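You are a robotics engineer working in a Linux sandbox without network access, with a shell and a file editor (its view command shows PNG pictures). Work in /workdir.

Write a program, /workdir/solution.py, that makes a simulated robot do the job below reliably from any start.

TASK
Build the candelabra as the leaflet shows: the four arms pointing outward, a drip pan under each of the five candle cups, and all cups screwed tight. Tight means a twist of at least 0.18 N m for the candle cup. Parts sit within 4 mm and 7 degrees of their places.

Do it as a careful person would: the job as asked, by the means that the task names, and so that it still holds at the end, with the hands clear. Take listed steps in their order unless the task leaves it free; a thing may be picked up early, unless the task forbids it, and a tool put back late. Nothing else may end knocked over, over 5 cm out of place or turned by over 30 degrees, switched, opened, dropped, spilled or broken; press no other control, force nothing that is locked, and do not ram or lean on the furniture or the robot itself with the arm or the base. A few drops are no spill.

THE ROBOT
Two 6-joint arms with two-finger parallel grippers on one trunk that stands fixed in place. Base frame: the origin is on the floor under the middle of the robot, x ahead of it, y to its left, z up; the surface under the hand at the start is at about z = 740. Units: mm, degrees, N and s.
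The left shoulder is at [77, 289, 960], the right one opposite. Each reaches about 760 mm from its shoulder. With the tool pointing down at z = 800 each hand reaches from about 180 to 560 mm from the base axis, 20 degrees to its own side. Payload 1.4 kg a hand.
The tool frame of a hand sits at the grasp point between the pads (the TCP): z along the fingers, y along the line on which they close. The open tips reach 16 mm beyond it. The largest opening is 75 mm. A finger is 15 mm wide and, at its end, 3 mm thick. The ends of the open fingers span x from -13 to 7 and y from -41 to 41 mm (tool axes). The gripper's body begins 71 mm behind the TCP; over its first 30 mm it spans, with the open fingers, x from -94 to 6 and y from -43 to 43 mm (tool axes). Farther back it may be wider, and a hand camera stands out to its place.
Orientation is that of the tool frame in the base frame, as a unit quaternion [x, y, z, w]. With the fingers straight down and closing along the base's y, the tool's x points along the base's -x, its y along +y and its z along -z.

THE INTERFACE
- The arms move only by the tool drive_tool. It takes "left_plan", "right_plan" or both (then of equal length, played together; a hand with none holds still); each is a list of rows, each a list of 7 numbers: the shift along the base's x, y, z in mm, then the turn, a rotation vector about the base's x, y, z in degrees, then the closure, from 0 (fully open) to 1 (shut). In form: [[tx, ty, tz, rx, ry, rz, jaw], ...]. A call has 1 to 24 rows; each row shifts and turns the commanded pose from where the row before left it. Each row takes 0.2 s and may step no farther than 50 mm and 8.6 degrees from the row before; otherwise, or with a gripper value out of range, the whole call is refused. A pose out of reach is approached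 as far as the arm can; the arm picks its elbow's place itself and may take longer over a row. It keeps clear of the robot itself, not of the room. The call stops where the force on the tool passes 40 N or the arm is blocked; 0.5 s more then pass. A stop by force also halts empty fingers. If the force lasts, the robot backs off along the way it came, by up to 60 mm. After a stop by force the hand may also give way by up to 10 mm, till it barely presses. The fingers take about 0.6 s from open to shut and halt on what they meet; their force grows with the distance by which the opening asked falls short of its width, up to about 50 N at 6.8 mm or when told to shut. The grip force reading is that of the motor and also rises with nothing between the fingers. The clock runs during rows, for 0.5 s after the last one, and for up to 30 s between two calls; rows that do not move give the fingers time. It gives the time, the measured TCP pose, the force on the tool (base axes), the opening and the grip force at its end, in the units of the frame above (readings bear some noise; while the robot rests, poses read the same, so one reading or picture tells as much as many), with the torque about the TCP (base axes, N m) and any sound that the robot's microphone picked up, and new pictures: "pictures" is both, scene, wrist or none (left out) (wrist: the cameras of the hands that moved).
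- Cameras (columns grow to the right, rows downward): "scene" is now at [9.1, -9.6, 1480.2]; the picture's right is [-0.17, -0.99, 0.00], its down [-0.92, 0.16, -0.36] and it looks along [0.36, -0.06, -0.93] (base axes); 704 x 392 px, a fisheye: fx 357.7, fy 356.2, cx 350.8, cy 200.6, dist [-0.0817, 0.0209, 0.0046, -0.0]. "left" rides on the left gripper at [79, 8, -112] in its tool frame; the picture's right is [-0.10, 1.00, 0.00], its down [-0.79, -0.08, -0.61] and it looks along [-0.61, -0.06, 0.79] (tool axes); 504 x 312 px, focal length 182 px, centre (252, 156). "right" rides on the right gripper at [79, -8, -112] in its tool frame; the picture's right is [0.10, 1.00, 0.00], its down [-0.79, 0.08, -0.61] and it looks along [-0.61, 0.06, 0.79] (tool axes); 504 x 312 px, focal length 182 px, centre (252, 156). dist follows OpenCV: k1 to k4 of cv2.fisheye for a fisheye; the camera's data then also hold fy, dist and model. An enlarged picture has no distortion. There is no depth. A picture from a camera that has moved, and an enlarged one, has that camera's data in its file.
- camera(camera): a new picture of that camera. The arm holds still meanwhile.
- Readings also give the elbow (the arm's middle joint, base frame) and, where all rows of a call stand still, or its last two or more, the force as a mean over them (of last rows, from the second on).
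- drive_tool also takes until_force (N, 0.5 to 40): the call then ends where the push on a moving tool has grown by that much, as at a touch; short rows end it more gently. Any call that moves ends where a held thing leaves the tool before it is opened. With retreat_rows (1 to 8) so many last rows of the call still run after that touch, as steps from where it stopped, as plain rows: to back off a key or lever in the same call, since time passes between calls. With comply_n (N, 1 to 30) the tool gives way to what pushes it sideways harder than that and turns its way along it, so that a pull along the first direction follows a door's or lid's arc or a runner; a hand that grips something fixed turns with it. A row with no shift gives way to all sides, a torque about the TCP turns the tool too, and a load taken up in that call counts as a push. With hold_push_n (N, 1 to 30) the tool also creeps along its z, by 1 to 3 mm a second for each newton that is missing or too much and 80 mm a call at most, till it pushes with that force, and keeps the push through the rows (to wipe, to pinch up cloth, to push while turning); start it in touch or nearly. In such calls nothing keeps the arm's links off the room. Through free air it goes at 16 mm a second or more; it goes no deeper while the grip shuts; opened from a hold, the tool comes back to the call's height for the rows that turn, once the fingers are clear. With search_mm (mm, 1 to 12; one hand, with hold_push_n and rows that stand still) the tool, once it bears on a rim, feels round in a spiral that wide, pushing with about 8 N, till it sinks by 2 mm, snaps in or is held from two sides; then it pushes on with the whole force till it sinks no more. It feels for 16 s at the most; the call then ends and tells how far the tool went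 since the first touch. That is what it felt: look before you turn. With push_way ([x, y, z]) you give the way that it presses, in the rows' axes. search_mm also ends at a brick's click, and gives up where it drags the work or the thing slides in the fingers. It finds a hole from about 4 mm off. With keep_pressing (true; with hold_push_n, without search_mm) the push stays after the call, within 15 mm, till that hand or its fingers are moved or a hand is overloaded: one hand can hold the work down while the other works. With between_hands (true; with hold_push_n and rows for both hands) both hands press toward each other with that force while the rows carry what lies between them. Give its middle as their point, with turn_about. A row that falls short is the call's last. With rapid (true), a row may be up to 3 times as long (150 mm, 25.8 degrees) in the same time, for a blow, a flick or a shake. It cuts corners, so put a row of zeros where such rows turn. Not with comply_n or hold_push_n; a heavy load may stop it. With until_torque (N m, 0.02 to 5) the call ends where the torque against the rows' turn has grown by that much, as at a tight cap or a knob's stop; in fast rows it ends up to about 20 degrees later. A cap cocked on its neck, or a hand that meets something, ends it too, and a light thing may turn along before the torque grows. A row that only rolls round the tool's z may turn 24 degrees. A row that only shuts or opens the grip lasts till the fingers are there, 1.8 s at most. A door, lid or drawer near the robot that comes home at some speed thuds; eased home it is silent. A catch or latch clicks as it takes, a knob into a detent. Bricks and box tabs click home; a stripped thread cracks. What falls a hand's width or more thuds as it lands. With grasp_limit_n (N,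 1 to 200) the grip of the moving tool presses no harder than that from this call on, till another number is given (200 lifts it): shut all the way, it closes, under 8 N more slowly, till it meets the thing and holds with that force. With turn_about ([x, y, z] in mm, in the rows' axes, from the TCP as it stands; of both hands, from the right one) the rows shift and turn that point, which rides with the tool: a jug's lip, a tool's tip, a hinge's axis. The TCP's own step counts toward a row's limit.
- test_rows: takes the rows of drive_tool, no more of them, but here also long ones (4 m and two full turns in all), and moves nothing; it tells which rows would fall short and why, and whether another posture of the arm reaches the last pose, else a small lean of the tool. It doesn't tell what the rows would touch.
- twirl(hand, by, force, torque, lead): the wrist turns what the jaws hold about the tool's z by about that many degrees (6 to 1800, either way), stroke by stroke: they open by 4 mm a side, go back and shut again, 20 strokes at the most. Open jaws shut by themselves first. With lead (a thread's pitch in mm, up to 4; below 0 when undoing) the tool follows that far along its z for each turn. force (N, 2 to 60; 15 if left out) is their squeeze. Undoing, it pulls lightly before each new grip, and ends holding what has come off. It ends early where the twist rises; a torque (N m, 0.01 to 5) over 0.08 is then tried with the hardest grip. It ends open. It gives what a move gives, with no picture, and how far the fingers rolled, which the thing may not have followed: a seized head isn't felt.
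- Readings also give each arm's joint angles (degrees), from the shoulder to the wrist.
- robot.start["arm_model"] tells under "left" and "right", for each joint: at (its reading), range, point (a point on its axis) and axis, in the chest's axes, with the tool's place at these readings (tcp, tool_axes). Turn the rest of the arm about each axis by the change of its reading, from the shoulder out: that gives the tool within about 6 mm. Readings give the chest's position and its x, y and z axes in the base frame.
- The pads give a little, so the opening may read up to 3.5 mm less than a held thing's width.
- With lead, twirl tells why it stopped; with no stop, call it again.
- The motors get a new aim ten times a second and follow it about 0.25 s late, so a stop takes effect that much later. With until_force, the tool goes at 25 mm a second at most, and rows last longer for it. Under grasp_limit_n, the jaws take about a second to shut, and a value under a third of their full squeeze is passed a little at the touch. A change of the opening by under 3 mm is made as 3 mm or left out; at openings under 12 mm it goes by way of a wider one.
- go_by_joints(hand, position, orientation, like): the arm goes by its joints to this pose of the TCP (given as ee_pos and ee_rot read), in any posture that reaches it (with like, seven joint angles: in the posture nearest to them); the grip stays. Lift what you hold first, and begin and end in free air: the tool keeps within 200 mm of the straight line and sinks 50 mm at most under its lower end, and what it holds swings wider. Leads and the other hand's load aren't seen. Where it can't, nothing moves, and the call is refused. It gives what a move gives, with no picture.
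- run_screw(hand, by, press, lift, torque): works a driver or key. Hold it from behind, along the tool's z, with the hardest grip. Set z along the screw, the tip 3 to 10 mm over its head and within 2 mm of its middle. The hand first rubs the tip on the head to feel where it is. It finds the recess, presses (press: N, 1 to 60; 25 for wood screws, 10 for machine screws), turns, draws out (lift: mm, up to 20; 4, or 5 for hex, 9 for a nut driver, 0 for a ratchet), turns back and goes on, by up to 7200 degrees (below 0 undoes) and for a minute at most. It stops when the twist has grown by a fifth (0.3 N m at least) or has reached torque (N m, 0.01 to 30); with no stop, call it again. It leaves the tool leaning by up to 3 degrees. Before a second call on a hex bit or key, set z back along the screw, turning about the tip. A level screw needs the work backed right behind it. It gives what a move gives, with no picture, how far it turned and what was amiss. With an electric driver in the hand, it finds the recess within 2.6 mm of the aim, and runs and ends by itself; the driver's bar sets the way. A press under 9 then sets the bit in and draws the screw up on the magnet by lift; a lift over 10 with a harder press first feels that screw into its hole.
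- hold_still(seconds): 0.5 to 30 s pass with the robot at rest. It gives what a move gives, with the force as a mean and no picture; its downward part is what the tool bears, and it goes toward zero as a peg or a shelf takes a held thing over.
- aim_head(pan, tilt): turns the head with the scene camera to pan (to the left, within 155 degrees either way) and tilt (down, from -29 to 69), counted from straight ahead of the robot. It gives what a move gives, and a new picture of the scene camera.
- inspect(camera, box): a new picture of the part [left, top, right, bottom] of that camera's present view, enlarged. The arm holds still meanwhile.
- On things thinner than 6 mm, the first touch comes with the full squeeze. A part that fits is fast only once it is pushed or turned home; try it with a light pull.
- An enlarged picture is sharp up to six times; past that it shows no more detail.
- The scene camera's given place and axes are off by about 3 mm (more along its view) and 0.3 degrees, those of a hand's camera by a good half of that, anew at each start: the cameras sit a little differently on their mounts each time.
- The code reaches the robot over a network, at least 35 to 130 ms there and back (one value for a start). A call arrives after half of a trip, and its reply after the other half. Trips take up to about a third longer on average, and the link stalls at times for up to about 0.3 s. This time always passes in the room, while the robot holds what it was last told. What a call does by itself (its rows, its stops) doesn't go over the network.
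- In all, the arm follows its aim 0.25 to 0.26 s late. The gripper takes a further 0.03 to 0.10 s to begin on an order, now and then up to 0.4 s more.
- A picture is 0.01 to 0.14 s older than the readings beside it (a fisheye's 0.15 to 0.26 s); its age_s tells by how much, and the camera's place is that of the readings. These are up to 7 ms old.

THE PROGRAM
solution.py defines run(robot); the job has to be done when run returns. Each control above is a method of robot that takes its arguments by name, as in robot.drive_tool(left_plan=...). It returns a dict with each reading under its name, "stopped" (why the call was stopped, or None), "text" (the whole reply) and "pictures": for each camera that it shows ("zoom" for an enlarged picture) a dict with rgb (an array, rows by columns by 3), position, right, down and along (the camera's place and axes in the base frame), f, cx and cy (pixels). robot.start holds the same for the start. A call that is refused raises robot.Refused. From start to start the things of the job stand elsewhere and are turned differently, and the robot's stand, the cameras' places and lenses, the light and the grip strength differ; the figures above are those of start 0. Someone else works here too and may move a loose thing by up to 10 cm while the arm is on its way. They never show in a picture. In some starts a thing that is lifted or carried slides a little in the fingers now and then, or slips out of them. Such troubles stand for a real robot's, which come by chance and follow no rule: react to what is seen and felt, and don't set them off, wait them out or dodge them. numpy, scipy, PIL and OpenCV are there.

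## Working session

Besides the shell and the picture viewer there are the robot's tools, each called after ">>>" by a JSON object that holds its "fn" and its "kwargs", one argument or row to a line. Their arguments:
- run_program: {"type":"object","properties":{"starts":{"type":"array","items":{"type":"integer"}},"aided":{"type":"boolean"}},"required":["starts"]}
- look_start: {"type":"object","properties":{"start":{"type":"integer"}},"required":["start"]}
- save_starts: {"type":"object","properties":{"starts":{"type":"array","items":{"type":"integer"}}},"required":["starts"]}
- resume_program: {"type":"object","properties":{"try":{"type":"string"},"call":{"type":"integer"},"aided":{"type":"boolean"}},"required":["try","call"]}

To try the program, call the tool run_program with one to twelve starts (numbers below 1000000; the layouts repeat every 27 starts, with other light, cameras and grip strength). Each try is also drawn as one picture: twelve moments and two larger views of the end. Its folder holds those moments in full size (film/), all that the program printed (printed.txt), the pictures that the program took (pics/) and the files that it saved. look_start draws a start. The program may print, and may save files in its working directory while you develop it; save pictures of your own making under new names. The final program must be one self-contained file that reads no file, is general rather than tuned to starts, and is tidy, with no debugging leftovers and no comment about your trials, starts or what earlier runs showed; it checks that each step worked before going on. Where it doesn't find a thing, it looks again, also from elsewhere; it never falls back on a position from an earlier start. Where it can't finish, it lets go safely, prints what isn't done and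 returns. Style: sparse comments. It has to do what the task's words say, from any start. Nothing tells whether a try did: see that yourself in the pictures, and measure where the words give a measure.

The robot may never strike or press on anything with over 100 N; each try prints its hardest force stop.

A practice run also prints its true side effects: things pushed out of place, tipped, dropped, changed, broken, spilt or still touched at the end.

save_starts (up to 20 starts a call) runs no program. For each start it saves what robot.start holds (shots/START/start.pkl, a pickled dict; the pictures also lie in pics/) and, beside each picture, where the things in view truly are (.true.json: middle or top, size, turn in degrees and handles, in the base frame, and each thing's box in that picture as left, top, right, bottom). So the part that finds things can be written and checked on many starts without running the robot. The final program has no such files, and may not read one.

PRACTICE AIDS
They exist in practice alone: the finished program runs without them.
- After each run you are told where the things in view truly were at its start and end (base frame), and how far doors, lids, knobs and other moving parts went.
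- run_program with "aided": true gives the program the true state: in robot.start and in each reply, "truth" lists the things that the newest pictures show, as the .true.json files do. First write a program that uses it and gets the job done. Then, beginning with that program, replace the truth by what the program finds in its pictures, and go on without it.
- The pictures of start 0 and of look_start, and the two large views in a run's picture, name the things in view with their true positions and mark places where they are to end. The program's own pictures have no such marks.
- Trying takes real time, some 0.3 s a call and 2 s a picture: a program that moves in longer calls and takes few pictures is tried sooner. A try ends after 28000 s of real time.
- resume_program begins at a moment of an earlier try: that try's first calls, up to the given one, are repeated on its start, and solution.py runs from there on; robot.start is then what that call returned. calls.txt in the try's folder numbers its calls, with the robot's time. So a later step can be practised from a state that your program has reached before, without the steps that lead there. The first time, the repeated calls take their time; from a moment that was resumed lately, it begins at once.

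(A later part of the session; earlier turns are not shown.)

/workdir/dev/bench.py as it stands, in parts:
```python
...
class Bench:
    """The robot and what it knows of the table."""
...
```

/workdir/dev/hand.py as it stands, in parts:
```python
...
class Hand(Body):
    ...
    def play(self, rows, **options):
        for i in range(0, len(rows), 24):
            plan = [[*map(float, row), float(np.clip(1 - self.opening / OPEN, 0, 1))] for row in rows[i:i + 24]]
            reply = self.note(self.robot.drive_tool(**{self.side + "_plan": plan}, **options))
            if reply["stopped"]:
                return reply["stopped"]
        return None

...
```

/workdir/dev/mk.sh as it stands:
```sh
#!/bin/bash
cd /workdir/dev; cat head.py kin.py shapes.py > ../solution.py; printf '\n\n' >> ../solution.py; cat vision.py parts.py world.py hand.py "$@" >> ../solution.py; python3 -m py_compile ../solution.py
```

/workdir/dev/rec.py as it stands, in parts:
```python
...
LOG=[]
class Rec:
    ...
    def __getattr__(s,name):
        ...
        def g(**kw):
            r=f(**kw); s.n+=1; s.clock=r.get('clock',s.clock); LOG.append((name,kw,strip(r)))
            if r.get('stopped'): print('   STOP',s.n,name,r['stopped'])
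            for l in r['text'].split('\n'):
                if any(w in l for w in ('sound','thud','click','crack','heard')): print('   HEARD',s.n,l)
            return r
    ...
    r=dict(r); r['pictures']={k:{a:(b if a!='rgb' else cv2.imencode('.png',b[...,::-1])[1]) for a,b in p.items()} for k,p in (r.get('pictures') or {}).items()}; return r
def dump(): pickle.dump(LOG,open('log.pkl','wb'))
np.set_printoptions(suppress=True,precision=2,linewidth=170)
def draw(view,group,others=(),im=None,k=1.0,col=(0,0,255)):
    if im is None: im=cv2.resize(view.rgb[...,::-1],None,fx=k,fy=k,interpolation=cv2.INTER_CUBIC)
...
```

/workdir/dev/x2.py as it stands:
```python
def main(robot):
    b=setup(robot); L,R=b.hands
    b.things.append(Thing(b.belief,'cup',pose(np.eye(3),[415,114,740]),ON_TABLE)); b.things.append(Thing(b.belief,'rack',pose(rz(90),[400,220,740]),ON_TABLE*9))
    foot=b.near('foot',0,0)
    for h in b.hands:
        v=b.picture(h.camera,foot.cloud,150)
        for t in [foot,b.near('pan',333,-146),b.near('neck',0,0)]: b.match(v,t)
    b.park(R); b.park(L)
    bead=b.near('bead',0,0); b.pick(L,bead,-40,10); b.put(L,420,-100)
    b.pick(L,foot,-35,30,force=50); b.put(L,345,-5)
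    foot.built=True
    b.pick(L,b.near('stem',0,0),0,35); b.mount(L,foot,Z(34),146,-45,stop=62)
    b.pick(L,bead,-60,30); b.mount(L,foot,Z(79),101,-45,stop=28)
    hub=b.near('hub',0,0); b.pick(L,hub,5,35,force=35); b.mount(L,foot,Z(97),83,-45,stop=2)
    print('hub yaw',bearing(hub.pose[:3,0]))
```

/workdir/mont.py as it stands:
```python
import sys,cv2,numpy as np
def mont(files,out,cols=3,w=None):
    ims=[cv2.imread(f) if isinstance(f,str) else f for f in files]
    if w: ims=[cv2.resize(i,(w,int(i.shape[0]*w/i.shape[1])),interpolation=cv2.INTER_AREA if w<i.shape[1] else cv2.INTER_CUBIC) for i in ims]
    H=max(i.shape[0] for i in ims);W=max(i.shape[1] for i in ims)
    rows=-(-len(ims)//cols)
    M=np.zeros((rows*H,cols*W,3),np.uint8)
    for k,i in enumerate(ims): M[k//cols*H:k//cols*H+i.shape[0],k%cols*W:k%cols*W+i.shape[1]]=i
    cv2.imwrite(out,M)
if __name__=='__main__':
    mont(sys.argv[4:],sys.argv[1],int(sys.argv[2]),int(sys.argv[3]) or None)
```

>>> {"fn": "run_program", "kwargs": {
  "starts": [0],
  "aided": true
}}

```text
start 0: the program crashed; ended at 26 s after 18 calls; force stops 0; side effects: cb knop is still touched; picture: runs/009_start0/film.png
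truly, at the start (base frame, mm): candelabra foot middle [499.0, 8.0, 830.0], turned -80.0 degrees; chased stem middle [501.0, 292.0, 762.0], turned 85.0 degrees; blue bead middle [353.0, 26.0, 749.0], turned 118.0 degrees; arm hub middle [615.0, 312.0, 753.0], turned 19.0 degrees; flanged neck middle [321.0, 112.0, 758.0], turned -18.0 degrees; scrolled arm middle [510.0, 131.0, 766.0], turned 48.0 degrees; drip pan middle [410.0, -184.0, 746.0], turned -93.0 degrees; scrolled arm middle [292.0, 217.0, 766.0], turned -91.0 degrees; drip pan middle [333.0, -146.0, 746.0], turned -94.0 degrees; scrolled arm middle [369.0, 349.0, 766.0], turned 91.0 degrees; drip pan middle [349.0, -363.0, 746.0], turned -25.0 degrees; scrolled arm middle [432.0, 279.0, 766.0], turned 2.0 degrees; drip pan middle [538.0, -139.0, 746.0], turned -68.0 degrees; drip pan middle [442.0, -301.0, 746.0], turned 140.0 degrees; candle cup middle [583.0, -273.0, 756.0], turned 173.0 degrees; candle cup middle [600.0, 16.0, 756.0], turned 60.0 degrees
truly, at the end (base frame, mm): candelabra foot middle [499.0, 8.0, 830.0], turned -80.0 degrees; chased stem middle [501.0, 292.0, 762.0], turned 85.0 degrees; blue bead middle [347.0, 30.0, 810.0], turned 118.0 degrees; arm hub middle [615.0, 312.0, 753.0], turned 19.0 degrees; flanged neck middle [321.0, 112.0, 758.0], turned -18.0 degrees; scrolled arm middle [510.0, 131.0, 766.0], turned 48.0 degrees; drip pan middle [410.0, -184.0, 746.0], turned -93.0 degrees; scrolled arm middle [292.0, 217.0, 766.0], turned -91.0 degrees; drip pan middle [333.0, -146.0, 746.0], turned -94.0 degrees; scrolled arm middle [369.0, 349.0, 766.0], turned 91.0 degrees; drip pan middle [349.0, -363.0, 746.0], turned -25.0 degrees; scrolled arm middle [432.0, 279.0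, 766.0], turned 2.0 degrees; drip pan middle [538.0, -139.0, 746.0], turned -68.0 degrees; drip pan middle [442.0, -301.0, 746.0], turned 140.0 degrees; candle cup middle [583.0, -273.0, 756.0], turned 173.0 degrees; candle cup middle [600.0, 16.0, 756.0], turned 60.0 degrees
     m 1 left fingers q0.70 n83 [-1.23 -0.21  1.32] [-0.14 -0.51 -0.39] 
     m 2 right fingers q0.71 n81 [ 3.71  1.78 -1.99] [ 0.32 -0.47  0.5 ] 
     m 3 left foot q0.82 n37 [-8.39  1.6  -9.34] [ 0.76  1.6  -0.2 ] 
     m 3 left pan q0.69 n22 [-5.44  4.43  1.14] [-0.06  0.06 -1.32] 
     m 3 left neck q0.87 n6 [1.35 1.36 0.94] [ 0.07  0.32 -0.28] 
     m 4 right foot q0.77 n26 [-14.64 -11.11 -15.86] [-0.44  3.67 -1.39] 
     m 4 right pan q0.62 n8 [ 9.55 -6.62 -0.35] [-0.68 -0.16  2.51] 
     m 4 right neck q0.86 n11 [-1.11  0.56  5.38] [ 0.27  0.99 -0.14] 
     m 10 left bead q0.97 n74 [ 3.88 -3.69  2.26] [-0.15  0.12  1.06] 
     m 12 left bead q0.92 n100 [ 0.02 -1.19  0.67] [0.22 0.53 0.1 ] 
 grip bead 34.2
 lift [-0.83  0.31 23.68] [ 0.04  0.09 -0.15] [ 0.1 -0.1 -2.1]
 lift [-0.83  0.31 23.68] [ 0.04  0.09 -0.15] [ 0.1 -0.1 -2.1]
     m 18 left bead q0.92 n85 [-0.36  0.01 -0.07] [-0.16  0.44  0.21] 
Traceback (most recent call last):
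  File "solution.py", line 931, in run
    try: main(robot)
         ~~~~^^^^^^^
  File "solution.py", line 942, in main
    bead=b.near('bead',0,0); b.pick(L,bead,-40,10); b.put(L,420,-100)
                                                    ~~~~~^^^^^^^^^^^^
  File "solution.py", line 883, in put
    g=G(0); s.travel(hand,raised(g,25 if t.kind=='foot' else 55)); hand.settle(raised(g,8),1.5);
            ~~~~~~~~^^^^^^^^^^^^^^^^^^^^^^^^^^^^^^^^^^^^^^^^^^^^^
  File "solution.py", line 803, in travel
    raise Failed("out of reach")
<run_path>.Failed: out of reach
```

```bash
cd /workdir/dev; sed -i 's/b.pick(L,bead,-40,10); b.put(L,420,-100)/b.pick(L,bead,-45,28); b.put(L,420,-100)/; s/b.pick(L,bead,-60,30)/b.pick(L,bead,-48,30)/' x2.py; ./mk.sh bench.py rec.py x1.py x2.py
```

```text
(no output)
```

>>> {"fn": "run_program", "kwargs": {
  "starts": [0],
  "aided": true
}}

```text
start 0: the program ran to its end; ended at 193 s after 172 calls; force stops 4, the hardest at 47 N; side effects: none; picture: runs/010_start0/film.png
truly, at the start (base frame, mm): candelabra foot middle [499.0, 8.0, 830.0], turned -80.0 degrees; chased stem middle [501.0, 292.0, 762.0], turned 85.0 degrees; blue bead middle [353.0, 26.0, 749.0], turned 118.0 degrees; arm hub middle [615.0, 312.0, 753.0], turned 19.0 degrees; flanged neck middle [321.0, 112.0, 758.0], turned -18.0 degrees; scrolled arm middle [510.0, 131.0, 766.0], turned 48.0 degrees; drip pan middle [410.0, -184.0, 746.0], turned -93.0 degrees; scrolled arm middle [292.0, 217.0, 766.0], turned -91.0 degrees; drip pan middle [333.0, -146.0, 746.0], turned -94.0 degrees; scrolled arm middle [369.0, 349.0, 766.0], turned 91.0 degrees; drip pan middle [349.0, -363.0, 746.0], turned -25.0 degrees; scrolled arm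 middle [432.0, 279.0, 766.0], turned 2.0 degrees; drip pan middle [538.0, -139.0, 746.0], turned -68.0 degrees; drip pan middle [442.0, -301.0, 746.0], turned 140.0 degrees; candle cup middle [583.0, -273.0, 756.0], turned 173.0 degrees; candle cup middle [600.0, 16.0, 756.0], turned 60.0 degrees
truly, at the end (base frame, mm): candelabra foot middle [348.0, -2.0, 830.0], turned -82.0 degrees; chased stem middle [348.0, -2.0, 796.0], turned 52.0 degrees; blue bead middle [348.0, -2.0, 828.0], turned 121.0 degrees; arm hub middle [348.0, -1.0, 850.0], turned -31.0 degrees; flanged neck middle [321.0, 112.0, 758.0], turned -18.0 degrees; scrolled arm middle [510.0, 131.0, 766.0], turned 48.0 degrees; drip pan middle [410.0, -184.0, 746.0], turned -93.0 degrees; scrolled arm middle [292.0, 217.0, 766.0], turned -91.0 degrees; drip pan middle [333.0, -146.0, 746.0], turned -94.0 degrees; scrolled arm middle [369.0, 349.0, 766.0], turned 91.0 degrees; drip pan middle [349.0, -363.0, 746.0], turned -25.0 degrees; scrolled arm middle [432.0, 279.0, 766.0], turned 2.0 degrees; drip pan middle [538.0, -139.0, 746.0], turned -68.0 degrees; drip pan middle [442.0, -301.0, 746.0], turned 140.0 degrees; candle cup middle [583.0, -273.0, 756.0], turned 173.0 degrees; candle cup middle [600.0, 16.0, 756.0], turned 60.0 degrees
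-0.  ] [ 2.2 -2.1 -1.3]
  in [ 1.77 -1.91 88.89] [0.04 0.91 0.  ] [ 1.  -1.6 -0.1]
  in [ 1.27 -1.99 78.01] [0.08 0.67 0.  ] [ 0.7 -2.2 -0.5]
  in [ 1.32 -1.62 66.53] [-0.13  0.34 -0.  ] [ 1.2 -1.6 -0.7]
  in [ 1.29 -1.35 55.87] [-0.21  0.46  0.  ] [ 0.5 -1.4 -0.3]
  in [ 1.   -1.62 44.54] [-0.18  0.18 -0.  ] [ 0.7 -2.2 -0.3]
  in [ 0.9  -1.3  32.57] [0.09 0.23 0.  ] [ 1.3 -3.6  0.2]
  in [ 0.8  -1.31 26.13] [ 0.06  0.52 -0.  ] [ 1.7 -2.9  1.5]
     m 133 left bead q0.95 n80 [ 2.67 -1.71 -2.79] [-0.31 -0.41  0.66] 
     m 137 left hub q0.93 n112 [ 3.79 -1.3  -3.8 ] [ 0.6  -0.05  0.21] 
     m 140 left hub q0.86 n143 [ 0.79 -0.6  -0.11] [ 0.37  0.36 -0.47] 
 grip hub 45.4
 lift [-6.99 -0.21 16.84] [-0.04  1.66  0.01] [ 0.3  0.4 -3.6]
 lift [ 0.17 -0.01 25.29] [-0.    0.37  0.  ] [ 2.  -0.8 -3.1]
     m 145 left hub q0.85 n125 [ 0.14  0.38 -0.02] [ 0.02  0.13 -0.18] 
     m 148 left foot q0.77 n42 [1.7  2.03 1.18] [-0.13  0.03  0.15] 
     m 148 left stem q0.00 n0 [0. 0. 0.] [0. 0. 0.] BAD
     m 148 left bead q0.96 n46 [ 2.97 -2.58 -0.33] [-0.27 -0.05 -0.47] 
     m 149 left foot q0.86 n35 [-1.    1.34  1.46] [-0.34 -0.09  0.3 ] 
     m 152 left hub q0.84 n123 [-0.01  0.03 -0.03] [-0.16 -0.07  0.24] 
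     m 153 left foot q0.91 n32 [-0.17  1.67  0.99] [-0.15  0.07  0.02] 
  own [ 0.1  -1.21 89.21] [-0.36  0.07 -0.  ]
     m 154 right foot q0.36 n23 [ 0.83  2.41 -1.07] [ 0.18 -0.02  0.03] BAD
     m 154 right stem q0.41 n10 [-0.05 -1.47 -0.07] [-0.07  0.07 -0.04] BAD
     m 154 right bead q0.38 n4 [-0.01  0.26  0.25] [-0.25  0.01  0.01] BAD
     m 155 right foot q0.00 n0 [0. 0. 0.] [0. 0. 0.] BAD
     m 155 right hub q0.70 n17 [1.26 0.67 1.38] [-0.24  0.6  -0.29] 
  both [ 0.57 -1.56 90.38] [-0.46  0.24 -0.  ]
  set [ 0.28  0.32 85.36] [-0.07 -0.22 -0.  ]
  in [ 1.12 -0.97 81.91] [0.09 0.18 0.  ] [-2.5  1.8 -3.5]
  in [ 2.32 -1.82 77.43] [-0.26 -0.72  0.  ] [ 1.1 -0.8 -1.6]
  in [ 2.11 -1.77 72.26] [-0.19 -0.7  -0.  ] [ 3.2 -4.  -1.8]
  in [ 2.03 -1.6  62.13] [-0.17 -0.59  0.  ] [ 1.2 -0.7 -1.5]
  in [ 1.19 -2.56 52.01] [-0.17 -0.59 -0.  ] [ 2.  -1.2 -1.1]
  in [ 2.28 -1.4  40.36] [-0.19 -0.71  0.  ] [ 1.7 -1.8 -0.7]
  in [ 1.08 -1.81 29.79] [-0.1  -0.33 -0.  ] [ 2.6 -1.9 -0.8]
  in [ 1.52 -1.31 18.22] [-0.19 -0.71 -0.  ] [ 1.8 -2.6 -1.4]
  in [ 1.01 -1.47  8.09] [-0.28 -0.36 -0.  ] [ 2.4 -3.3 -0.2]
  in [ 0.87 -1.25 -1.06] [-0.06 -0.08 -0.  ] [ 1.4 -1.9 -1.4]
     m 172 left hub q0.93 n149 [ 2.35 -2.49 -2.39] [-0.54 -0.31  0.33] 
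hub yaw -30.660593800362374
```

```bash
cd /workdir; head -150 runs/010_start0/printed.txt | cut -c1-150; ls -la --time-style=full-iso runs/010_start0 | head -8
```

```text
     m 1 left fingers q0.70 n83 [-1.23 -0.21  1.32] [-0.14 -0.51 -0.39] 
     m 2 right fingers q0.71 n81 [ 3.72  1.78 -1.98] [ 0.32 -0.48  0.5 ] 
     m 3 left foot q0.82 n37 [-8.38  1.6  -9.34] [ 0.76  1.6  -0.18] 
     m 3 left pan q0.69 n22 [-5.45  4.44  1.12] [-0.06  0.06 -1.32] 
     m 3 left neck q0.87 n6 [1.34 1.36 0.94] [ 0.07  0.32 -0.28] 
     m 4 right foot q0.77 n26 [-14.66 -11.12 -15.89] [-0.43  3.67 -1.41] 
     m 4 right pan q0.62 n8 [ 9.57 -6.63 -0.34] [-0.68 -0.16  2.51] 
     m 4 right neck q0.86 n11 [-1.11  0.56  5.4 ] [ 0.27  1.   -0.15] 
     m 10 left bead q0.95 n71 [ 3.46 -4.39 -0.1 ] [ 0.01  0.43 -0.36] 
     m 12 left bead q0.91 n101 [-0.16 -2.7   1.48] [-0.21  0.29  2.4 ] 
 grip bead 33.8
 lift [-1.77  0.56 22.79] [ 0.17  0.27 -0.24] [ 0.4 -0.9 -2.5]
 lift [-1.77  0.56 22.79] [ 0.17  0.27 -0.24] [ 0.4 -0.9 -2.5]
     m 20 left bead q0.92 n95 [-6.49  6.54 -0.22] [ 1.58  1.66 -1.26] 
  down [ 0.5  -0.25  3.08] [0.24 0.07 0.11] [-1.4  0.1 -0.4]
  down [ 1.69 -1.13  1.55] [-0.26 -0.11  0.21] [-1.1  1.8  6.5]
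     m 27 left bead q0.94 n102 [-1.59  0.36  3.54] [-0.46  0.31 -1.32] 
     m 29 left foot q0.87 n81 [ 1.83 -0.19  0.25] [-0.11  0.24 -0.62] 
     m 31 left foot q0.89 n84 [ 0.78  0.65 -0.61] [ 0.14  0.13 -0.29] 
 grip foot 5.4
 lift [-15.59  10.12   9.35] [ 2.95  4.3  -0.13] [ -2.6   0.9 -15.4]
 lift [-0.3   0.85 23.93] [ 0.21  0.55 -0.12] [ -2.4   1.6 -14.7]
     m 37 left foot q0.88 n73 [ 2.21 -2.09  0.02] [-1.86 -2.18 -0.14] 
  down [ 0.1  -0.26  4.5 ] [-0.22  0.01 -0.05] [-0.1  0.3 -5. ]
  down [0.3  0.56 3.22] [-0.22 -0.01 -0.08] [-4.2  3.8  2.7]
     m 46 left foot q0.85 n57 [-4.62  2.34  3.72] [-0.1   0.45  0.37] 
     m 49 left stem q0.84 n60 [-0.26 -1.98 -2.54] [ 0.52  0.32 -0.96] 
     m 51 left stem q0.80 n81 [ 0.62 -0.    0.06] [ 0.43  0.03 -1.34] 
 grip stem 28.8
 lift [-3.78  0.1  22.66] [0.02 0.72 0.01] [ 3.  -0.9 -2.6]
 lift [-0.41  0.3  24.87] [-0.02  0.26  0.11] [ 0.7  0.1 -2.2]
     m 57 left stem q0.77 n78 [-0.24 -0.35 -0.28] [ 0.28  0.06 -0.36] 
     m 59 left foot q0.82 n62 [0.56 1.78 2.43] [-0.31  0.08  0.64] 
     m 60 left foot q0.93 n38 [-1.3   1.5   1.86] [-0.23 -0.19  0.13] 
     m 63 left stem q0.75 n78 [-0.04  0.05 -0.  ] [ 0.02  0.04 -0.23] 
     m 64 left foot q0.94 n36 [-0.48  0.58  0.16] [-0.13  0.01  0.01] 
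  own [  0.43   0.07 152.4 ] [0.2  0.03 0.  ]
     m 65 right foot q0.77 n62 [ 0.16  2.23 -3.32] [-0.04  1.51 -0.56] 
     m 66 right foot q0.00 n0 [0. 0. 0.] [0. 0. 0.] BAD
     m 66 right stem q0.83 n9 [-3.4   2.86  1.06] [-0.08 -0.2   0.12] 
  both [ -1.72   2.32 153.92] [-0.    0.04 -0.  ]
  set [  0.53   0.64 148.25] [-0.04  0.06  0.  ]
  in [ -0.15  -1.26 143.4 ] [-0.11  0.11 -0.  ] [-0.2 -0.2 -0.3]
  in [  0.74  -1.42 137.75] [-0.19  0.1  -0.  ] [ 0.3 -1.6 -1.1]
  in [  1.15  -1.12 132.36] [-0.47  0.07 -0.  ] [ 0.2 -0.9 -1.1]
  in [  0.81  -1.1  121.06] [-0.49 -0.1   0.  ] [ 1.  -0.7 -1. ]
  in [  0.63  -0.84 109.35] [-0.04 -0.02  0.  ] [ 0.8 -2.1 -0.3]
  in [ 0.46 -1.11 98.82] [-0.21  0.06  0.  ] [ 0.9 -1.3 -0.3]
  in [ 0.32 -0.77 86.73] [-0.48  0.03  0.  ] [ 0.3 -1.2 -0.4]
  in [ 0.26 -0.57 75.95] [0.07 0.01 0.  ] [ 1.2 -1.6  0.6]
  in [ 0.42 -0.69 64.08] [-0.23  0.09 -0.  ] [ 0.5 -1.2  0.2]
  in [ 0.19 -0.66 58.55] [-0.23  0.09  0.  ] [ 0.7 -2.5  0.5]
     m 84 left stem q0.85 n71 [ 1.01 -3.61 -0.74] [-0.3  -0.18 -0.32] 
   STOP 87 drive_tool stopped in row 3 (left hand): the force on the tool passed its limit at 44 N (the readings are from after the stop); the command
   STOP 89 drive_tool stopped in row 4 (left hand): the force on the tool passed its limit at 41 N (the readings are from after the stop); the command
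     m 90 left bead q0.47 n20 [-1.62  0.48 -1.31] [ 0.3   0.02 -0.83] BAD
   STOP 91 drive_tool stopped in row 4 (left hand): the force on the tool passed its limit at 42 N (the readings are from after the stop); the command
   STOP 92 drive_tool stopped in row 7 (left hand): the force on the tool passed its limit at 47 N (the readings are from after the stop); the command
     m 96 left bead q0.00 n0 [0. 0. 0.] [0. 0. 0.] BAD
 grip bead 33.8
 lift [-3.34  5.56 18.41] [ 1.22  0.83 -0.17] [-3.3 -2.6 -4.6]
 lift [ 1.43  0.75 25.84] [ 0.58 -0.39  0.09] [-3.8  0.1 -1.2]
     m 106 left bead q0.49 n7 [-1.4  -2.34  1.76] [-0.27 -0.12 -0.13] BAD
     m 108 left foot q0.70 n50 [4.48 4.65 3.31] [-0.15  0.27 -0.26] 
     m 108 left stem q0.73 n31 [ 2.06 -1.65 -0.11] [0.53 0.9  0.08] 
     m 109 left foot q0.88 n36 [-0.98  1.38  1.82] [-0.15 -0.16 -0.08] 
     m 113 left bead q0.92 n88 [0.08 1.29 0.87] [ 0.37  0.11 -0.29] 
     m 114 left foot q0.92 n35 [-1.12  0.67  0.35] [-0.07 -0.07 -0.08] 
  own [  1.71   0.7  108.56] [ 0.01 -0.44 -0.  ]
     m 115 right foot q0.35 n23 [ 0.63  2.26 -0.91] [ 0.16 -0.01  0.11] BAD
     m 115 right stem q0.39 n12 [ 0.18 -1.21 -0.47] [ 0.04 -0.07 -0.02] BAD
     m 116 right foot q0.00 n0 [0. 0. 0.] [0. 0. 0.] BAD
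     m 116 right bead q0.32 n4 [-0.85  0.44  1.24] [-0.68 -0.34  0.11] BAD
  both [  1.71   0.7  108.56] [ 0.01 -0.44 -0.  ]
  set [  1.19  -0.3  103.86] [-0.04 -0.17  0.  ]
  in [-0.13  0.14 97.71] [-0.14 -0.08 -0.  ] [ 1.4 -0.6  1.7]
  in [ 1.71 -2.22 93.54] [-0.04  0.84 -0.  ] [ 2.2 -2.1 -1.3]
  in [ 1.77 -1.91 88.89] [0.04 0.91 0.  ] [ 1.  -1.6 -0.1]
  in [ 1.27 -1.99 78.01] [0.08 0.67 0.  ] [ 0.7 -2.2 -0.5]
  in [ 1.32 -1.62 66.53] [-0.13  0.34 -0.  ] [ 1.2 -1.6 -0.7]
  in [ 1.29 -1.35 55.87] [-0.21  0.46  0.  ] [ 0.5 -1.4 -0.3]
  in [ 1.   -1.62 44.54] [-0.18  0.18 -0.  ] [ 0.7 -2.2 -0.3]
  in [ 0.9  -1.3  32.57] [0.09 0.23 0.  ] [ 1.3 -3.6  0.2]
  in [ 0.8  -1.31 26.13] [ 0.06  0.52 -0.  ] [ 1.7 -2.9  1.5]
     m 133 left bead q0.95 n80 [ 2.67 -1.71 -2.79] [-0.31 -0.41  0.66] 
     m 137 left hub q0.93 n112 [ 3.79 -1.3  -3.8 ] [ 0.6  -0.05  0.21] 
     m 140 left hub q0.86 n143 [ 0.79 -0.6  -0.11] [ 0.37  0.36 -0.47] 
 grip hub 45.4
 lift [-6.99 -0.21 16.84] [-0.04  1.66  0.01] [ 0.3  0.4 -3.6]
 lift [ 0.17 -0.01 25.29] [-0.    0.37  0.  ] [ 2.  -0.8 -3.1]
     m 145 left hub q0.85 n125 [ 0.14  0.38 -0.02] [ 0.02  0.13 -0.18] 
     m 148 left foot q0.77 n42 [1.7  2.03 1.18] [-0.13  0.03  0.15] 
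     m 148 left stem q0.00 n0 [0. 0. 0.] [0. 0. 0.] BAD
     m 148 left bead q0.96 n46 [ 2.97 -2.58 -0.33] [-0.27 -0.05 -0.47] 
     m 149 left foot q0.86 n35 [-1.    1.34  1.46] [-0.34 -0.09  0.3 ] 
     m 152 left hub q0.84 n123 [-0.01  0.03 -0.03] [-0.16 -0.07  0.24] 
     m 153 left foot q0.91 n32 [-0.17  1.67  0.99] [-0.15  0.07  0.02] 
  own [ 0.1  -1.21 89.21] [-0.36  0.07 -0.  ]
     m 154 right foot q0.36 n23 [ 0.83  2.41 -1.07] [ 0.18 -0.02  0.03] BAD
     m 154 right stem q0.41 n10 [-0.05 -1.47 -0.07] [-0.07  0.07 -0.04] BAD
     m 154 right bead q0.38 n4 [-0.01  0.26  0.25] [-0.25  0.01  0.01] BAD
     m 155 right foot q0.00 n0 [0. 0. 0.] [0. 0. 0.] BAD
     m 155 right hub q0.70 n17 [1.26 0.67 1.38] [-0.24  0.6  -0.29] 
  both [ 0.57 -1.56 90.38] [-0.46  0.24 -0.  ]
  set [ 0.28  0.32 85.36] [-0.07 -0.22 -0.  ]
  in [ 1.12 -0.97 81.91] [0.09 0.18 0.  ] [-2.5  1.8 -3.5]
  in [ 2.32 -1.82 77.43] [-0.26 -0.72  0.  ] [ 1.1 -0.8 -1.6]
  in [ 2.11 -1.77 72.26] [-0.19 -0.7  -0.  ] [ 3.2 -4.  -1.8]
  in [ 2.03 -1.6  62.13] [-0.17 -0.59  0.  ] [ 1.2 -0.7 -1.5]
  in [ 1.19 -2.56 52.01] [-0.17 -0.59 -0.  ] [ 2.  -1.2 -1.1]
  in [ 2.28 -1.4  40.36] [-0.19 -0.71  0.  ] [ 1.7 -1.8 -0.7]
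  in [ 1.08 -1.81 29.79] [-0.1  -0.33 -0.  ] [ 2.6 -1.9 -0.8]
  in [ 1.52 -1.31 18.22] [-0.19 -0.71 -0.  ] [ 1.8 -2.6 -1.4]
  in [ 1.01 -1.47  8.09] [-0.28 -0.36 -0.  ] [ 2.4 -3.3 -0.2]
  in [ 0.87 -1.25 -1.06] [-0.06 -0.08 -0.  ] [ 1.4 -1.9 -1.4]
     m 172 left hub q0.93 n149 [ 2.35 -2.49 -2.39] [-0.54 -0.31  0.33] 
hub yaw -30.660593800362374
total 12908
drwxr-xr-x  4 agent agent     4096 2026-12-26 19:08:07.333130342 +0000 .
drwxr-xr-x 15 agent agent     4096 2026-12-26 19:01:01.245109972 +0000 ..
-rw-r--r--  1 agent agent     3625 1970-01-01 00:00:00.000000000 +0000 calls.txt
drwxr-xr-x  2 agent agent     4096 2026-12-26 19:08:07.317130341 +0000 film
-rw-r--r--  1 agent agent  1293223 1970-01-01 00:00:00.000000000 +0000 film.png
-rw-r--r--  1 agent agent 10234220 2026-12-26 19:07:51.853129602 +0000 log.pkl
drwxr-xr-x  2 agent agent     4096 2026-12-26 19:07:51.807761070 +0000 pics
```

View /workdir/runs/010_start0/film.png

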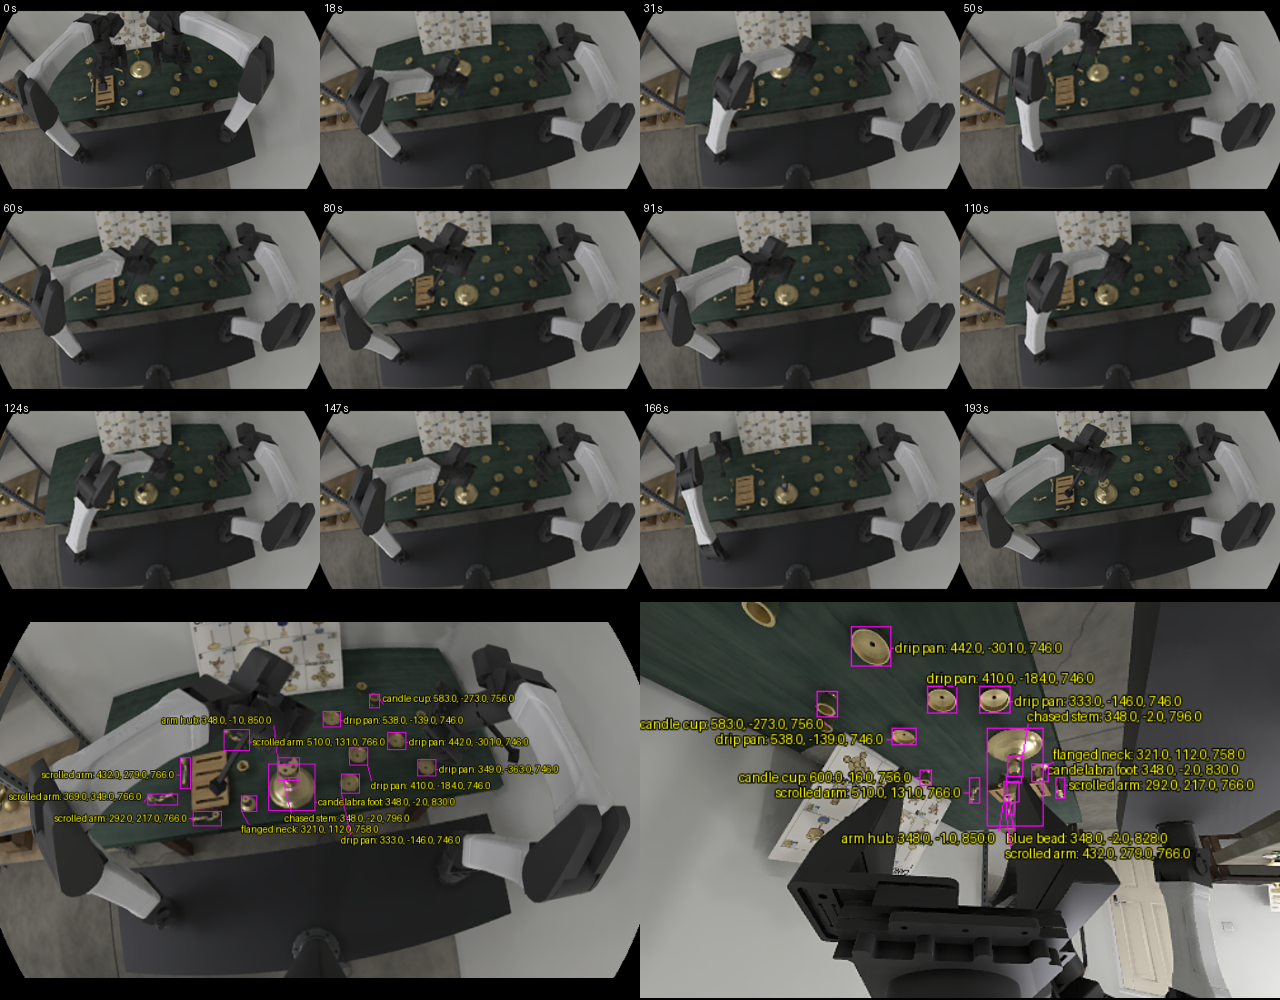

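```bash
cd /workdir/dev; python3 - <<'E'
s=open('rec.py').read()
s=s.replace("r=f(**kw); s.n+=1;","t0=time.time(); c0=s.clock; r=f(**kw); TM.append((name,time.time()-t0,r.get('clock',c0)-c0)); s.n+=1;").replace("LOG=[]","LOG=[]; TM=[]; T0=time.time()")
s=s.replace("def dump(): pickle.dump(LOG,open('log.pkl','wb'))","""def dump():
    pickle.dump(LOG,open('log.pkl','wb'))
    print('real %.0f cpu %.0f'%(time.time()-T0,time.process_time()),{n:(sum(a==n for a,_,_ in TM),round(sum(b for a,b,_ in TM if a==n)),round(sum(c for a,_,c in TM if a==n))) for n in {a for a,_,_ in TM}})""")
open('rec.py','w').write(s)
E
cat > x3.py <<'E'
def main(robot):
    print('begin',time.time()%10000)
    b=Bench(robot); L,R=b.hands
    for k in range(3): L.play([np.zeros(6)])
    for s in (1,-1): L.play([np.array([0,4*s,0,0,0,0])]*24)
    robot.hold_still(seconds=5)
    for k in range(2): robot.inspect(camera='left',box=[210,130,294,182])
    for k in range(2): robot.inspect(camera='left',box=[0,0,504,312])
    for k in range(2): robot.inspect(camera='left',box=[126,78,378,234])
    for k in range(2): robot.camera(camera='left')
    for k in range(2): robot.inspect(camera='scene',box=[210,130,330,250])
    robot.camera(camera='scene')
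    print([(a[:5],round(b,2),round(c,2)) for a,b,c in TM]); print('end',time.time()%10000)
E
./mk.sh bench.py rec.py x1.py x3.py; cd ..; python3 mont.py /tmp/a.png 3 0 runs/010_start0/v0{12,20,60,63,65,66}.jpg
```

```text
(no output)
```

>>> {"fn": "run_program", "kwargs": {
  "starts": [0,1,2,3],
  "aided": true
}}

```text
start 0: the program ran to its end; ended at 19 s after 17 calls; force stops 0; side effects: none; picture: runs/011_start0/film.png
truly, at the start (base frame, mm): candelabra foot middle [499.0, 8.0, 830.0], turned -80.0 degrees; chased stem middle [501.0, 292.0, 762.0], turned 85.0 degrees; blue bead middle [353.0, 26.0, 749.0], turned 118.0 degrees; arm hub middle [615.0, 312.0, 753.0], turned 19.0 degrees; flanged neck middle [321.0, 112.0, 758.0], turned -18.0 degrees; scrolled arm middle [510.0, 131.0, 766.0], turned 48.0 degrees; drip pan middle [410.0, -184.0, 746.0], turned -93.0 degrees; scrolled arm middle [292.0, 217.0, 766.0], turned -91.0 degrees; drip pan middle [333.0, -146.0, 746.0], turned -94.0 degrees; scrolled arm middle [369.0, 349.0, 766.0], turned 91.0 degrees; drip pan middle [349.0, -363.0, 746.0], turned -25.0 degrees; scrolled arm middle [432.0, 279.0, 766.0], turned 2.0 degrees; drip pan middle [538.0, -139.0, 746.0], turned -68.0 degrees; drip pan middle [442.0, -301.0, 746.0], turned 140.0 degrees; candle cup middle [583.0, -273.0, 756.0], turned 173.0 degrees; candle cup middle [600.0, 16.0, 756.0], turned 60.0 degrees
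truly, at the end (base frame, mm): candelabra foot middle [499.0, 8.0, 830.0], turned -80.0 degrees; chased stem middle [501.0, 292.0, 762.0], turned 85.0 degrees; blue bead middle [353.0, 26.0, 749.0], turned 118.0 degrees; arm hub middle [615.0, 312.0, 753.0], turned 19.0 degrees; flanged neck middle [321.0, 112.0, 758.0], turned -18.0 degrees; scrolled arm middle [510.0, 131.0, 766.0], turned 48.0 degrees; drip pan middle [410.0, -184.0, 746.0], turned -93.0 degrees; scrolled arm middle [292.0, 217.0, 766.0], turned -91.0 degrees; drip pan middle [333.0, -146.0, 746.0], turned -94.0 degrees; scrolled arm middle [369.0, 349.0, 766.0], turned 91.0 degrees; drip pan middle [349.0, -363.0, 746.0], turned -25.0 degrees; scrolled arm middle [432.0, 279.0, 766.0], turned 2.0 degrees; drip pan middle [538.0, -139.0, 746.0], turned -68.0 degrees; drip pan middle [442.0, -301.0, 746.0], turned 140.0 degrees; candle cup middle [583.0, -273.0, 756.0], turned 173.0 degrees; candle cup middle [600.0, 16.0, 756.0], turned 60.0 degrees
begin 2169.682947397232
[('drive', 0.99, 0.8), ('drive', 0.88, 0.7), ('drive', 0.87, 0.8), ('drive', 4.5, 5.4), ('drive', 6.24, 5.3), ('hold_', 5.23, 5.6), ('inspe', 1.51, 0.0), ('inspe', 0.54, 0.0), ('inspe', 0.59, 0.0), ('inspe', 0.6, 0.0), ('inspe', 0.56, 0.0), ('inspe', 0.54, 0.0), ('camer', 0.62, 0.0), ('camer', 0.64, 0.0), ('inspe', 1.79, 0.0), ('inspe', 1.87, 0.0), ('camer', 1.74, 0.0)]
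end 2199.497823238373
real 30 cpu 1 {'hold_still': (1, 5, 6), 'drive_tool': (5, 13, 13), 'camera': (3, 3, 0), 'inspect': (8, 8, 0)}

start 1: the program ran to its end; ended at 20 s after 17 calls; force stops 0; side effects: none; picture: runs/011_start1/film.png
truly, at the start (base frame, mm): candelabra foot middle [505.0, 25.0, 830.0], turned 0.0 degrees; chased stem middle [538.0, 130.0, 762.0], turned -108.0 degrees; blue bead middle [552.0, 376.0, 749.0], turned 165.0 degrees; arm hub middle [521.0, 294.0, 753.0], turned 102.0 degrees; flanged neck middle [354.0, 375.0, 758.0], turned -109.0 degrees; scrolled arm middle [490.0, 148.0, 766.0], turned 89.0 degrees; drip pan middle [481.0, -149.0, 746.0], turned 165.0 degrees; scrolled arm middle [442.0, 294.0, 766.0], turned -34.0 degrees; drip pan middle [299.0, -115.0, 746.0], turned -30.0 degrees; scrolled arm middle [623.0, 329.0, 766.0], turned -46.0 degrees; drip pan middle [359.0, -222.0, 746.0], turned 16.0 degrees; scrolled arm middle [249.0, 269.0, 766.0], turned 97.0 degrees; drip pan middle [389.0, -51.0, 746.0], turned -154.0 degrees; drip pan middle [296.0, 31.0, 746.0], turned -96.0 degrees; candle cup middle [292.0, -307.0, 756.0], turned 89.0 degrees; candle cup middle [516.0, -310.0, 756.0], turned -90.0 degrees
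truly, at the end (base frame, mm): candelabra foot middle [505.0, 25.0, 830.0], turned 0.0 degrees; chased stem middle [538.0, 130.0, 762.0], turned -108.0 degrees; blue bead middle [552.0, 376.0, 749.0], turned 165.0 degrees; arm hub middle [521.0, 294.0, 753.0], turned 102.0 degrees; flanged neck middle [354.0, 375.0, 758.0], turned -109.0 degrees; scrolled arm middle [490.0, 148.0, 766.0], turned 89.0 degrees; drip pan middle [481.0, -149.0, 746.0], turned 165.0 degrees; scrolled arm middle [442.0, 294.0, 766.0], turned -34.0 degrees; drip pan middle [299.0, -115.0, 746.0], turned -30.0 degrees; scrolled arm middle [623.0, 329.0, 766.0], turned -46.0 degrees; drip pan middle [359.0, -222.0, 746.0], turned 16.0 degrees; scrolled arm middle [249.0, 269.0, 766.0], turned 97.0 degrees; drip pan middle [389.0, -51.0, 746.0], turned -154.0 degrees; drip pan middle [296.0, 31.0, 746.0], turned -96.0 degrees; candle cup middle [292.0, -307.0, 756.0], turned 89.0 degrees; candle cup middle [516.0, -310.0, 756.0], turned -90.0 degrees
begin 2170.7649133205414
[('drive', 0.9, 0.8), ('drive', 0.95, 0.8), ('drive', 0.93, 0.7), ('drive', 7.61, 5.4), ('drive', 6.21, 5.4), ('hold_', 5.94, 5.6), ('inspe', 1.59, 0.0), ('inspe', 0.62, 0.0), ('inspe', 0.61, 0.0), ('inspe', 0.78, 0.0), ('inspe', 0.57, 0.0), ('inspe', 0.69, 0.0), ('camer', 0.87, 0.0), ('camer', 0.61, 0.0), ('inspe', 2.17, 0.0), ('inspe', 2.04, 0.0), ('camer', 2.02, 0.0)]
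end 2205.9727923870087
real 35 cpu 1 {'hold_still': (1, 6, 6), 'camera': (3, 4, 0), 'inspect': (8, 9, 0), 'drive_tool': (5, 17, 13)}

start 2: the program ran to its end; ended at 20 s after 17 calls; force stops 0; side effects: none; picture: runs/011_start2/film.png
truly, at the start (base frame, mm): candelabra foot middle [477.0, 168.0, 830.0], turned -102.0 degrees; chased stem middle [273.0, 504.0, 762.0], turned 178.0 degrees; blue bead middle [435.0, 481.0, 749.0], turned -46.0 degrees; arm hub middle [596.0, 473.0, 753.0], turned -68.0 degrees; flanged neck middle [531.0, 339.0, 758.0], turned 140.0 degrees; scrolled arm middle [329.0, 600.0, 766.0], turned -152.0 degrees; drip pan middle [228.0, 250.0, 746.0], turned 56.0 degrees; scrolled arm middle [277.0, 450.0, 766.0], turned 173.0 degrees; drip pan middle [476.0, -275.0, 746.0], turned 57.0 degrees; scrolled arm middle [372.0, 195.0, 766.0], turned -99.0 degrees; drip pan middle [264.0, 13.0, 746.0], turned -169.0 degrees; scrolled arm middle [306.0, 101.0, 766.0], turned 165.0 degrees; drip pan middle [512.0, -185.0, 746.0], turned -129.0 degrees; drip pan middle [386.0, 1.0, 746.0], turned -103.0 degrees; candle cup middle [495.0, -23.0, 756.0], turned -50.0 degrees; candle cup middle [348.0, 274.0, 756.0], turned -9.0 degrees
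truly, at the end (base frame, mm): candelabra foot middle [477.0, 168.0, 830.0], turned -102.0 degrees; chased stem middle [273.0, 504.0, 762.0], turned 178.0 degrees; blue bead middle [435.0, 481.0, 749.0], turned -46.0 degrees; arm hub middle [596.0, 473.0, 753.0], turned -68.0 degrees; flanged neck middle [531.0, 339.0, 758.0], turned 140.0 degrees; scrolled arm middle [329.0, 600.0, 766.0], turned -152.0 degrees; drip pan middle [228.0, 250.0, 746.0], turned 56.0 degrees; scrolled arm middle [277.0, 450.0, 766.0], turned 173.0 degrees; drip pan middle [476.0, -275.0, 746.0], turned 57.0 degrees; scrolled arm middle [372.0, 195.0, 766.0], turned -99.0 degrees; drip pan middle [264.0, 13.0, 746.0], turned -169.0 degrees; scrolled arm middle [306.0, 101.0, 766.0], turned 165.0 degrees; drip pan middle [512.0, -185.0, 746.0], turned -129.0 degrees; drip pan middle [386.0, 1.0, 746.0], turned -103.0 degrees; candle cup middle [495.0, -23.0, 756.0], turned -50.0 degrees; candle cup middle [348.0, 274.0, 756.0], turned -9.0 degrees
begin 2169.3550701141357
[('drive', 0.8, 0.8), ('drive', 0.92, 0.8), ('drive', 0.94, 0.8), ('drive', 6.1, 5.4), ('drive', 6.37, 5.4), ('hold_', 6.71, 5.6), ('inspe', 1.57, 0.0), ('inspe', 0.56, 0.0), ('inspe', 0.72, 0.0), ('inspe', 0.74, 0.0), ('inspe', 0.59, 0.0), ('inspe', 0.56, 0.0), ('camer', 0.73, 0.0), ('camer', 0.65, 0.0), ('inspe', 1.89, 0.0), ('inspe', 2.17, 0.0), ('camer', 2.12, 0.0)]
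end 2203.5915579795837
real 34 cpu 1 {'drive_tool': (5, 15, 13), 'inspect': (8, 9, 0), 'camera': (3, 3, 0), 'hold_still': (1, 7, 6)}

start 3: the program ran to its end; ended at 20 s after 17 calls; force stops 0; side effects: none; picture: runs/011_start3/film.png
truly, at the start (base frame, mm): candelabra foot middle [481.0, 72.0, 830.0], turned -94.0 degrees; chased stem middle [473.0, 435.0, 762.0], turned 102.0 degrees; blue bead middle [393.0, 366.0, 749.0], turned 43.0 degrees; arm hub middle [659.0, 371.0, 753.0], turned -22.0 degrees; flanged neck middle [525.0, 194.0, 758.0], turned -108.0 degrees; scrolled arm middle [524.0, 283.0, 766.0], turned -165.0 degrees; drip pan middle [351.0, 5.0, 746.0], turned -121.0 degrees; scrolled arm middle [331.0, 262.0, 772.0], turned 90.0 degrees; drip pan middle [280.0, -178.0, 746.0], turned -4.0 degrees; scrolled arm middle [298.0, 135.0, 766.0], turned 167.0 degrees; drip pan middle [367.0, -113.0, 746.0], turned 178.0 degrees; scrolled arm middle [438.0, 233.0, 766.0], turned -92.0 degrees; drip pan middle [460.0, -34.0, 746.0], turned -170.0 degrees; drip pan middle [381.0, -209.0, 746.0], turned 94.0 degrees; candle cup middle [258.0, -247.0, 756.0], turned 80.0 degrees; candle cup middle [525.0, -149.0, 756.0], turned -65.0 degrees
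truly, at the end (base frame, mm): candelabra foot middle [481.0, 72.0, 830.0], turned -94.0 degrees; chased stem middle [473.0, 435.0, 762.0], turned 102.0 degrees; blue bead middle [393.0, 366.0, 749.0], turned 43.0 degrees; arm hub middle [659.0, 371.0, 753.0], turned -22.0 degrees; flanged neck middle [525.0, 194.0, 758.0], turned -108.0 degrees; scrolled arm middle [524.0, 283.0, 766.0], turned -165.0 degrees; drip pan middle [351.0, 5.0, 746.0], turned -121.0 degrees; scrolled arm middle [331.0, 262.0, 772.0], turned 90.0 degrees; drip pan middle [280.0, -178.0, 746.0], turned -4.0 degrees; scrolled arm middle [298.0, 135.0, 766.0], turned 167.0 degrees; drip pan middle [367.0, -113.0, 746.0], turned 178.0 degrees; scrolled arm middle [438.0, 233.0, 766.0], turned -92.0 degrees; drip pan middle [460.0, -34.0, 746.0], turned -170.0 degrees; drip pan middle [381.0, -209.0, 746.0], turned 94.0 degrees; candle cup middle [258.0, -247.0, 756.0], turned 80.0 degrees; candle cup middle [525.0, -149.0, 756.0], turned -65.0 degrees
begin 2171.6677951812744
[('drive', 1.03, 0.8), ('drive', 0.99, 0.8), ('drive', 0.91, 0.8), ('drive', 6.5, 5.4), ('drive', 5.71, 5.4), ('hold_', 5.63, 5.7), ('inspe', 1.57, 0.0), ('inspe', 0.66, 0.0), ('inspe', 0.64, 0.0), ('inspe', 0.67, 0.0), ('inspe', 0.79, 0.0), ('inspe', 0.63, 0.0), ('camer', 0.78, 0.0), ('camer', 0.85, 0.0), ('inspe', 2.3, 0.0), ('inspe', 2.22, 0.0), ('camer', 1.97, 0.0)]
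end 2205.6058094501495
real 34 cpu 1 {'camera': (3, 4, 0), 'hold_still': (1, 6, 6), 'drive_tool': (5, 15, 13), 'inspect': (8, 9, 0)}
```

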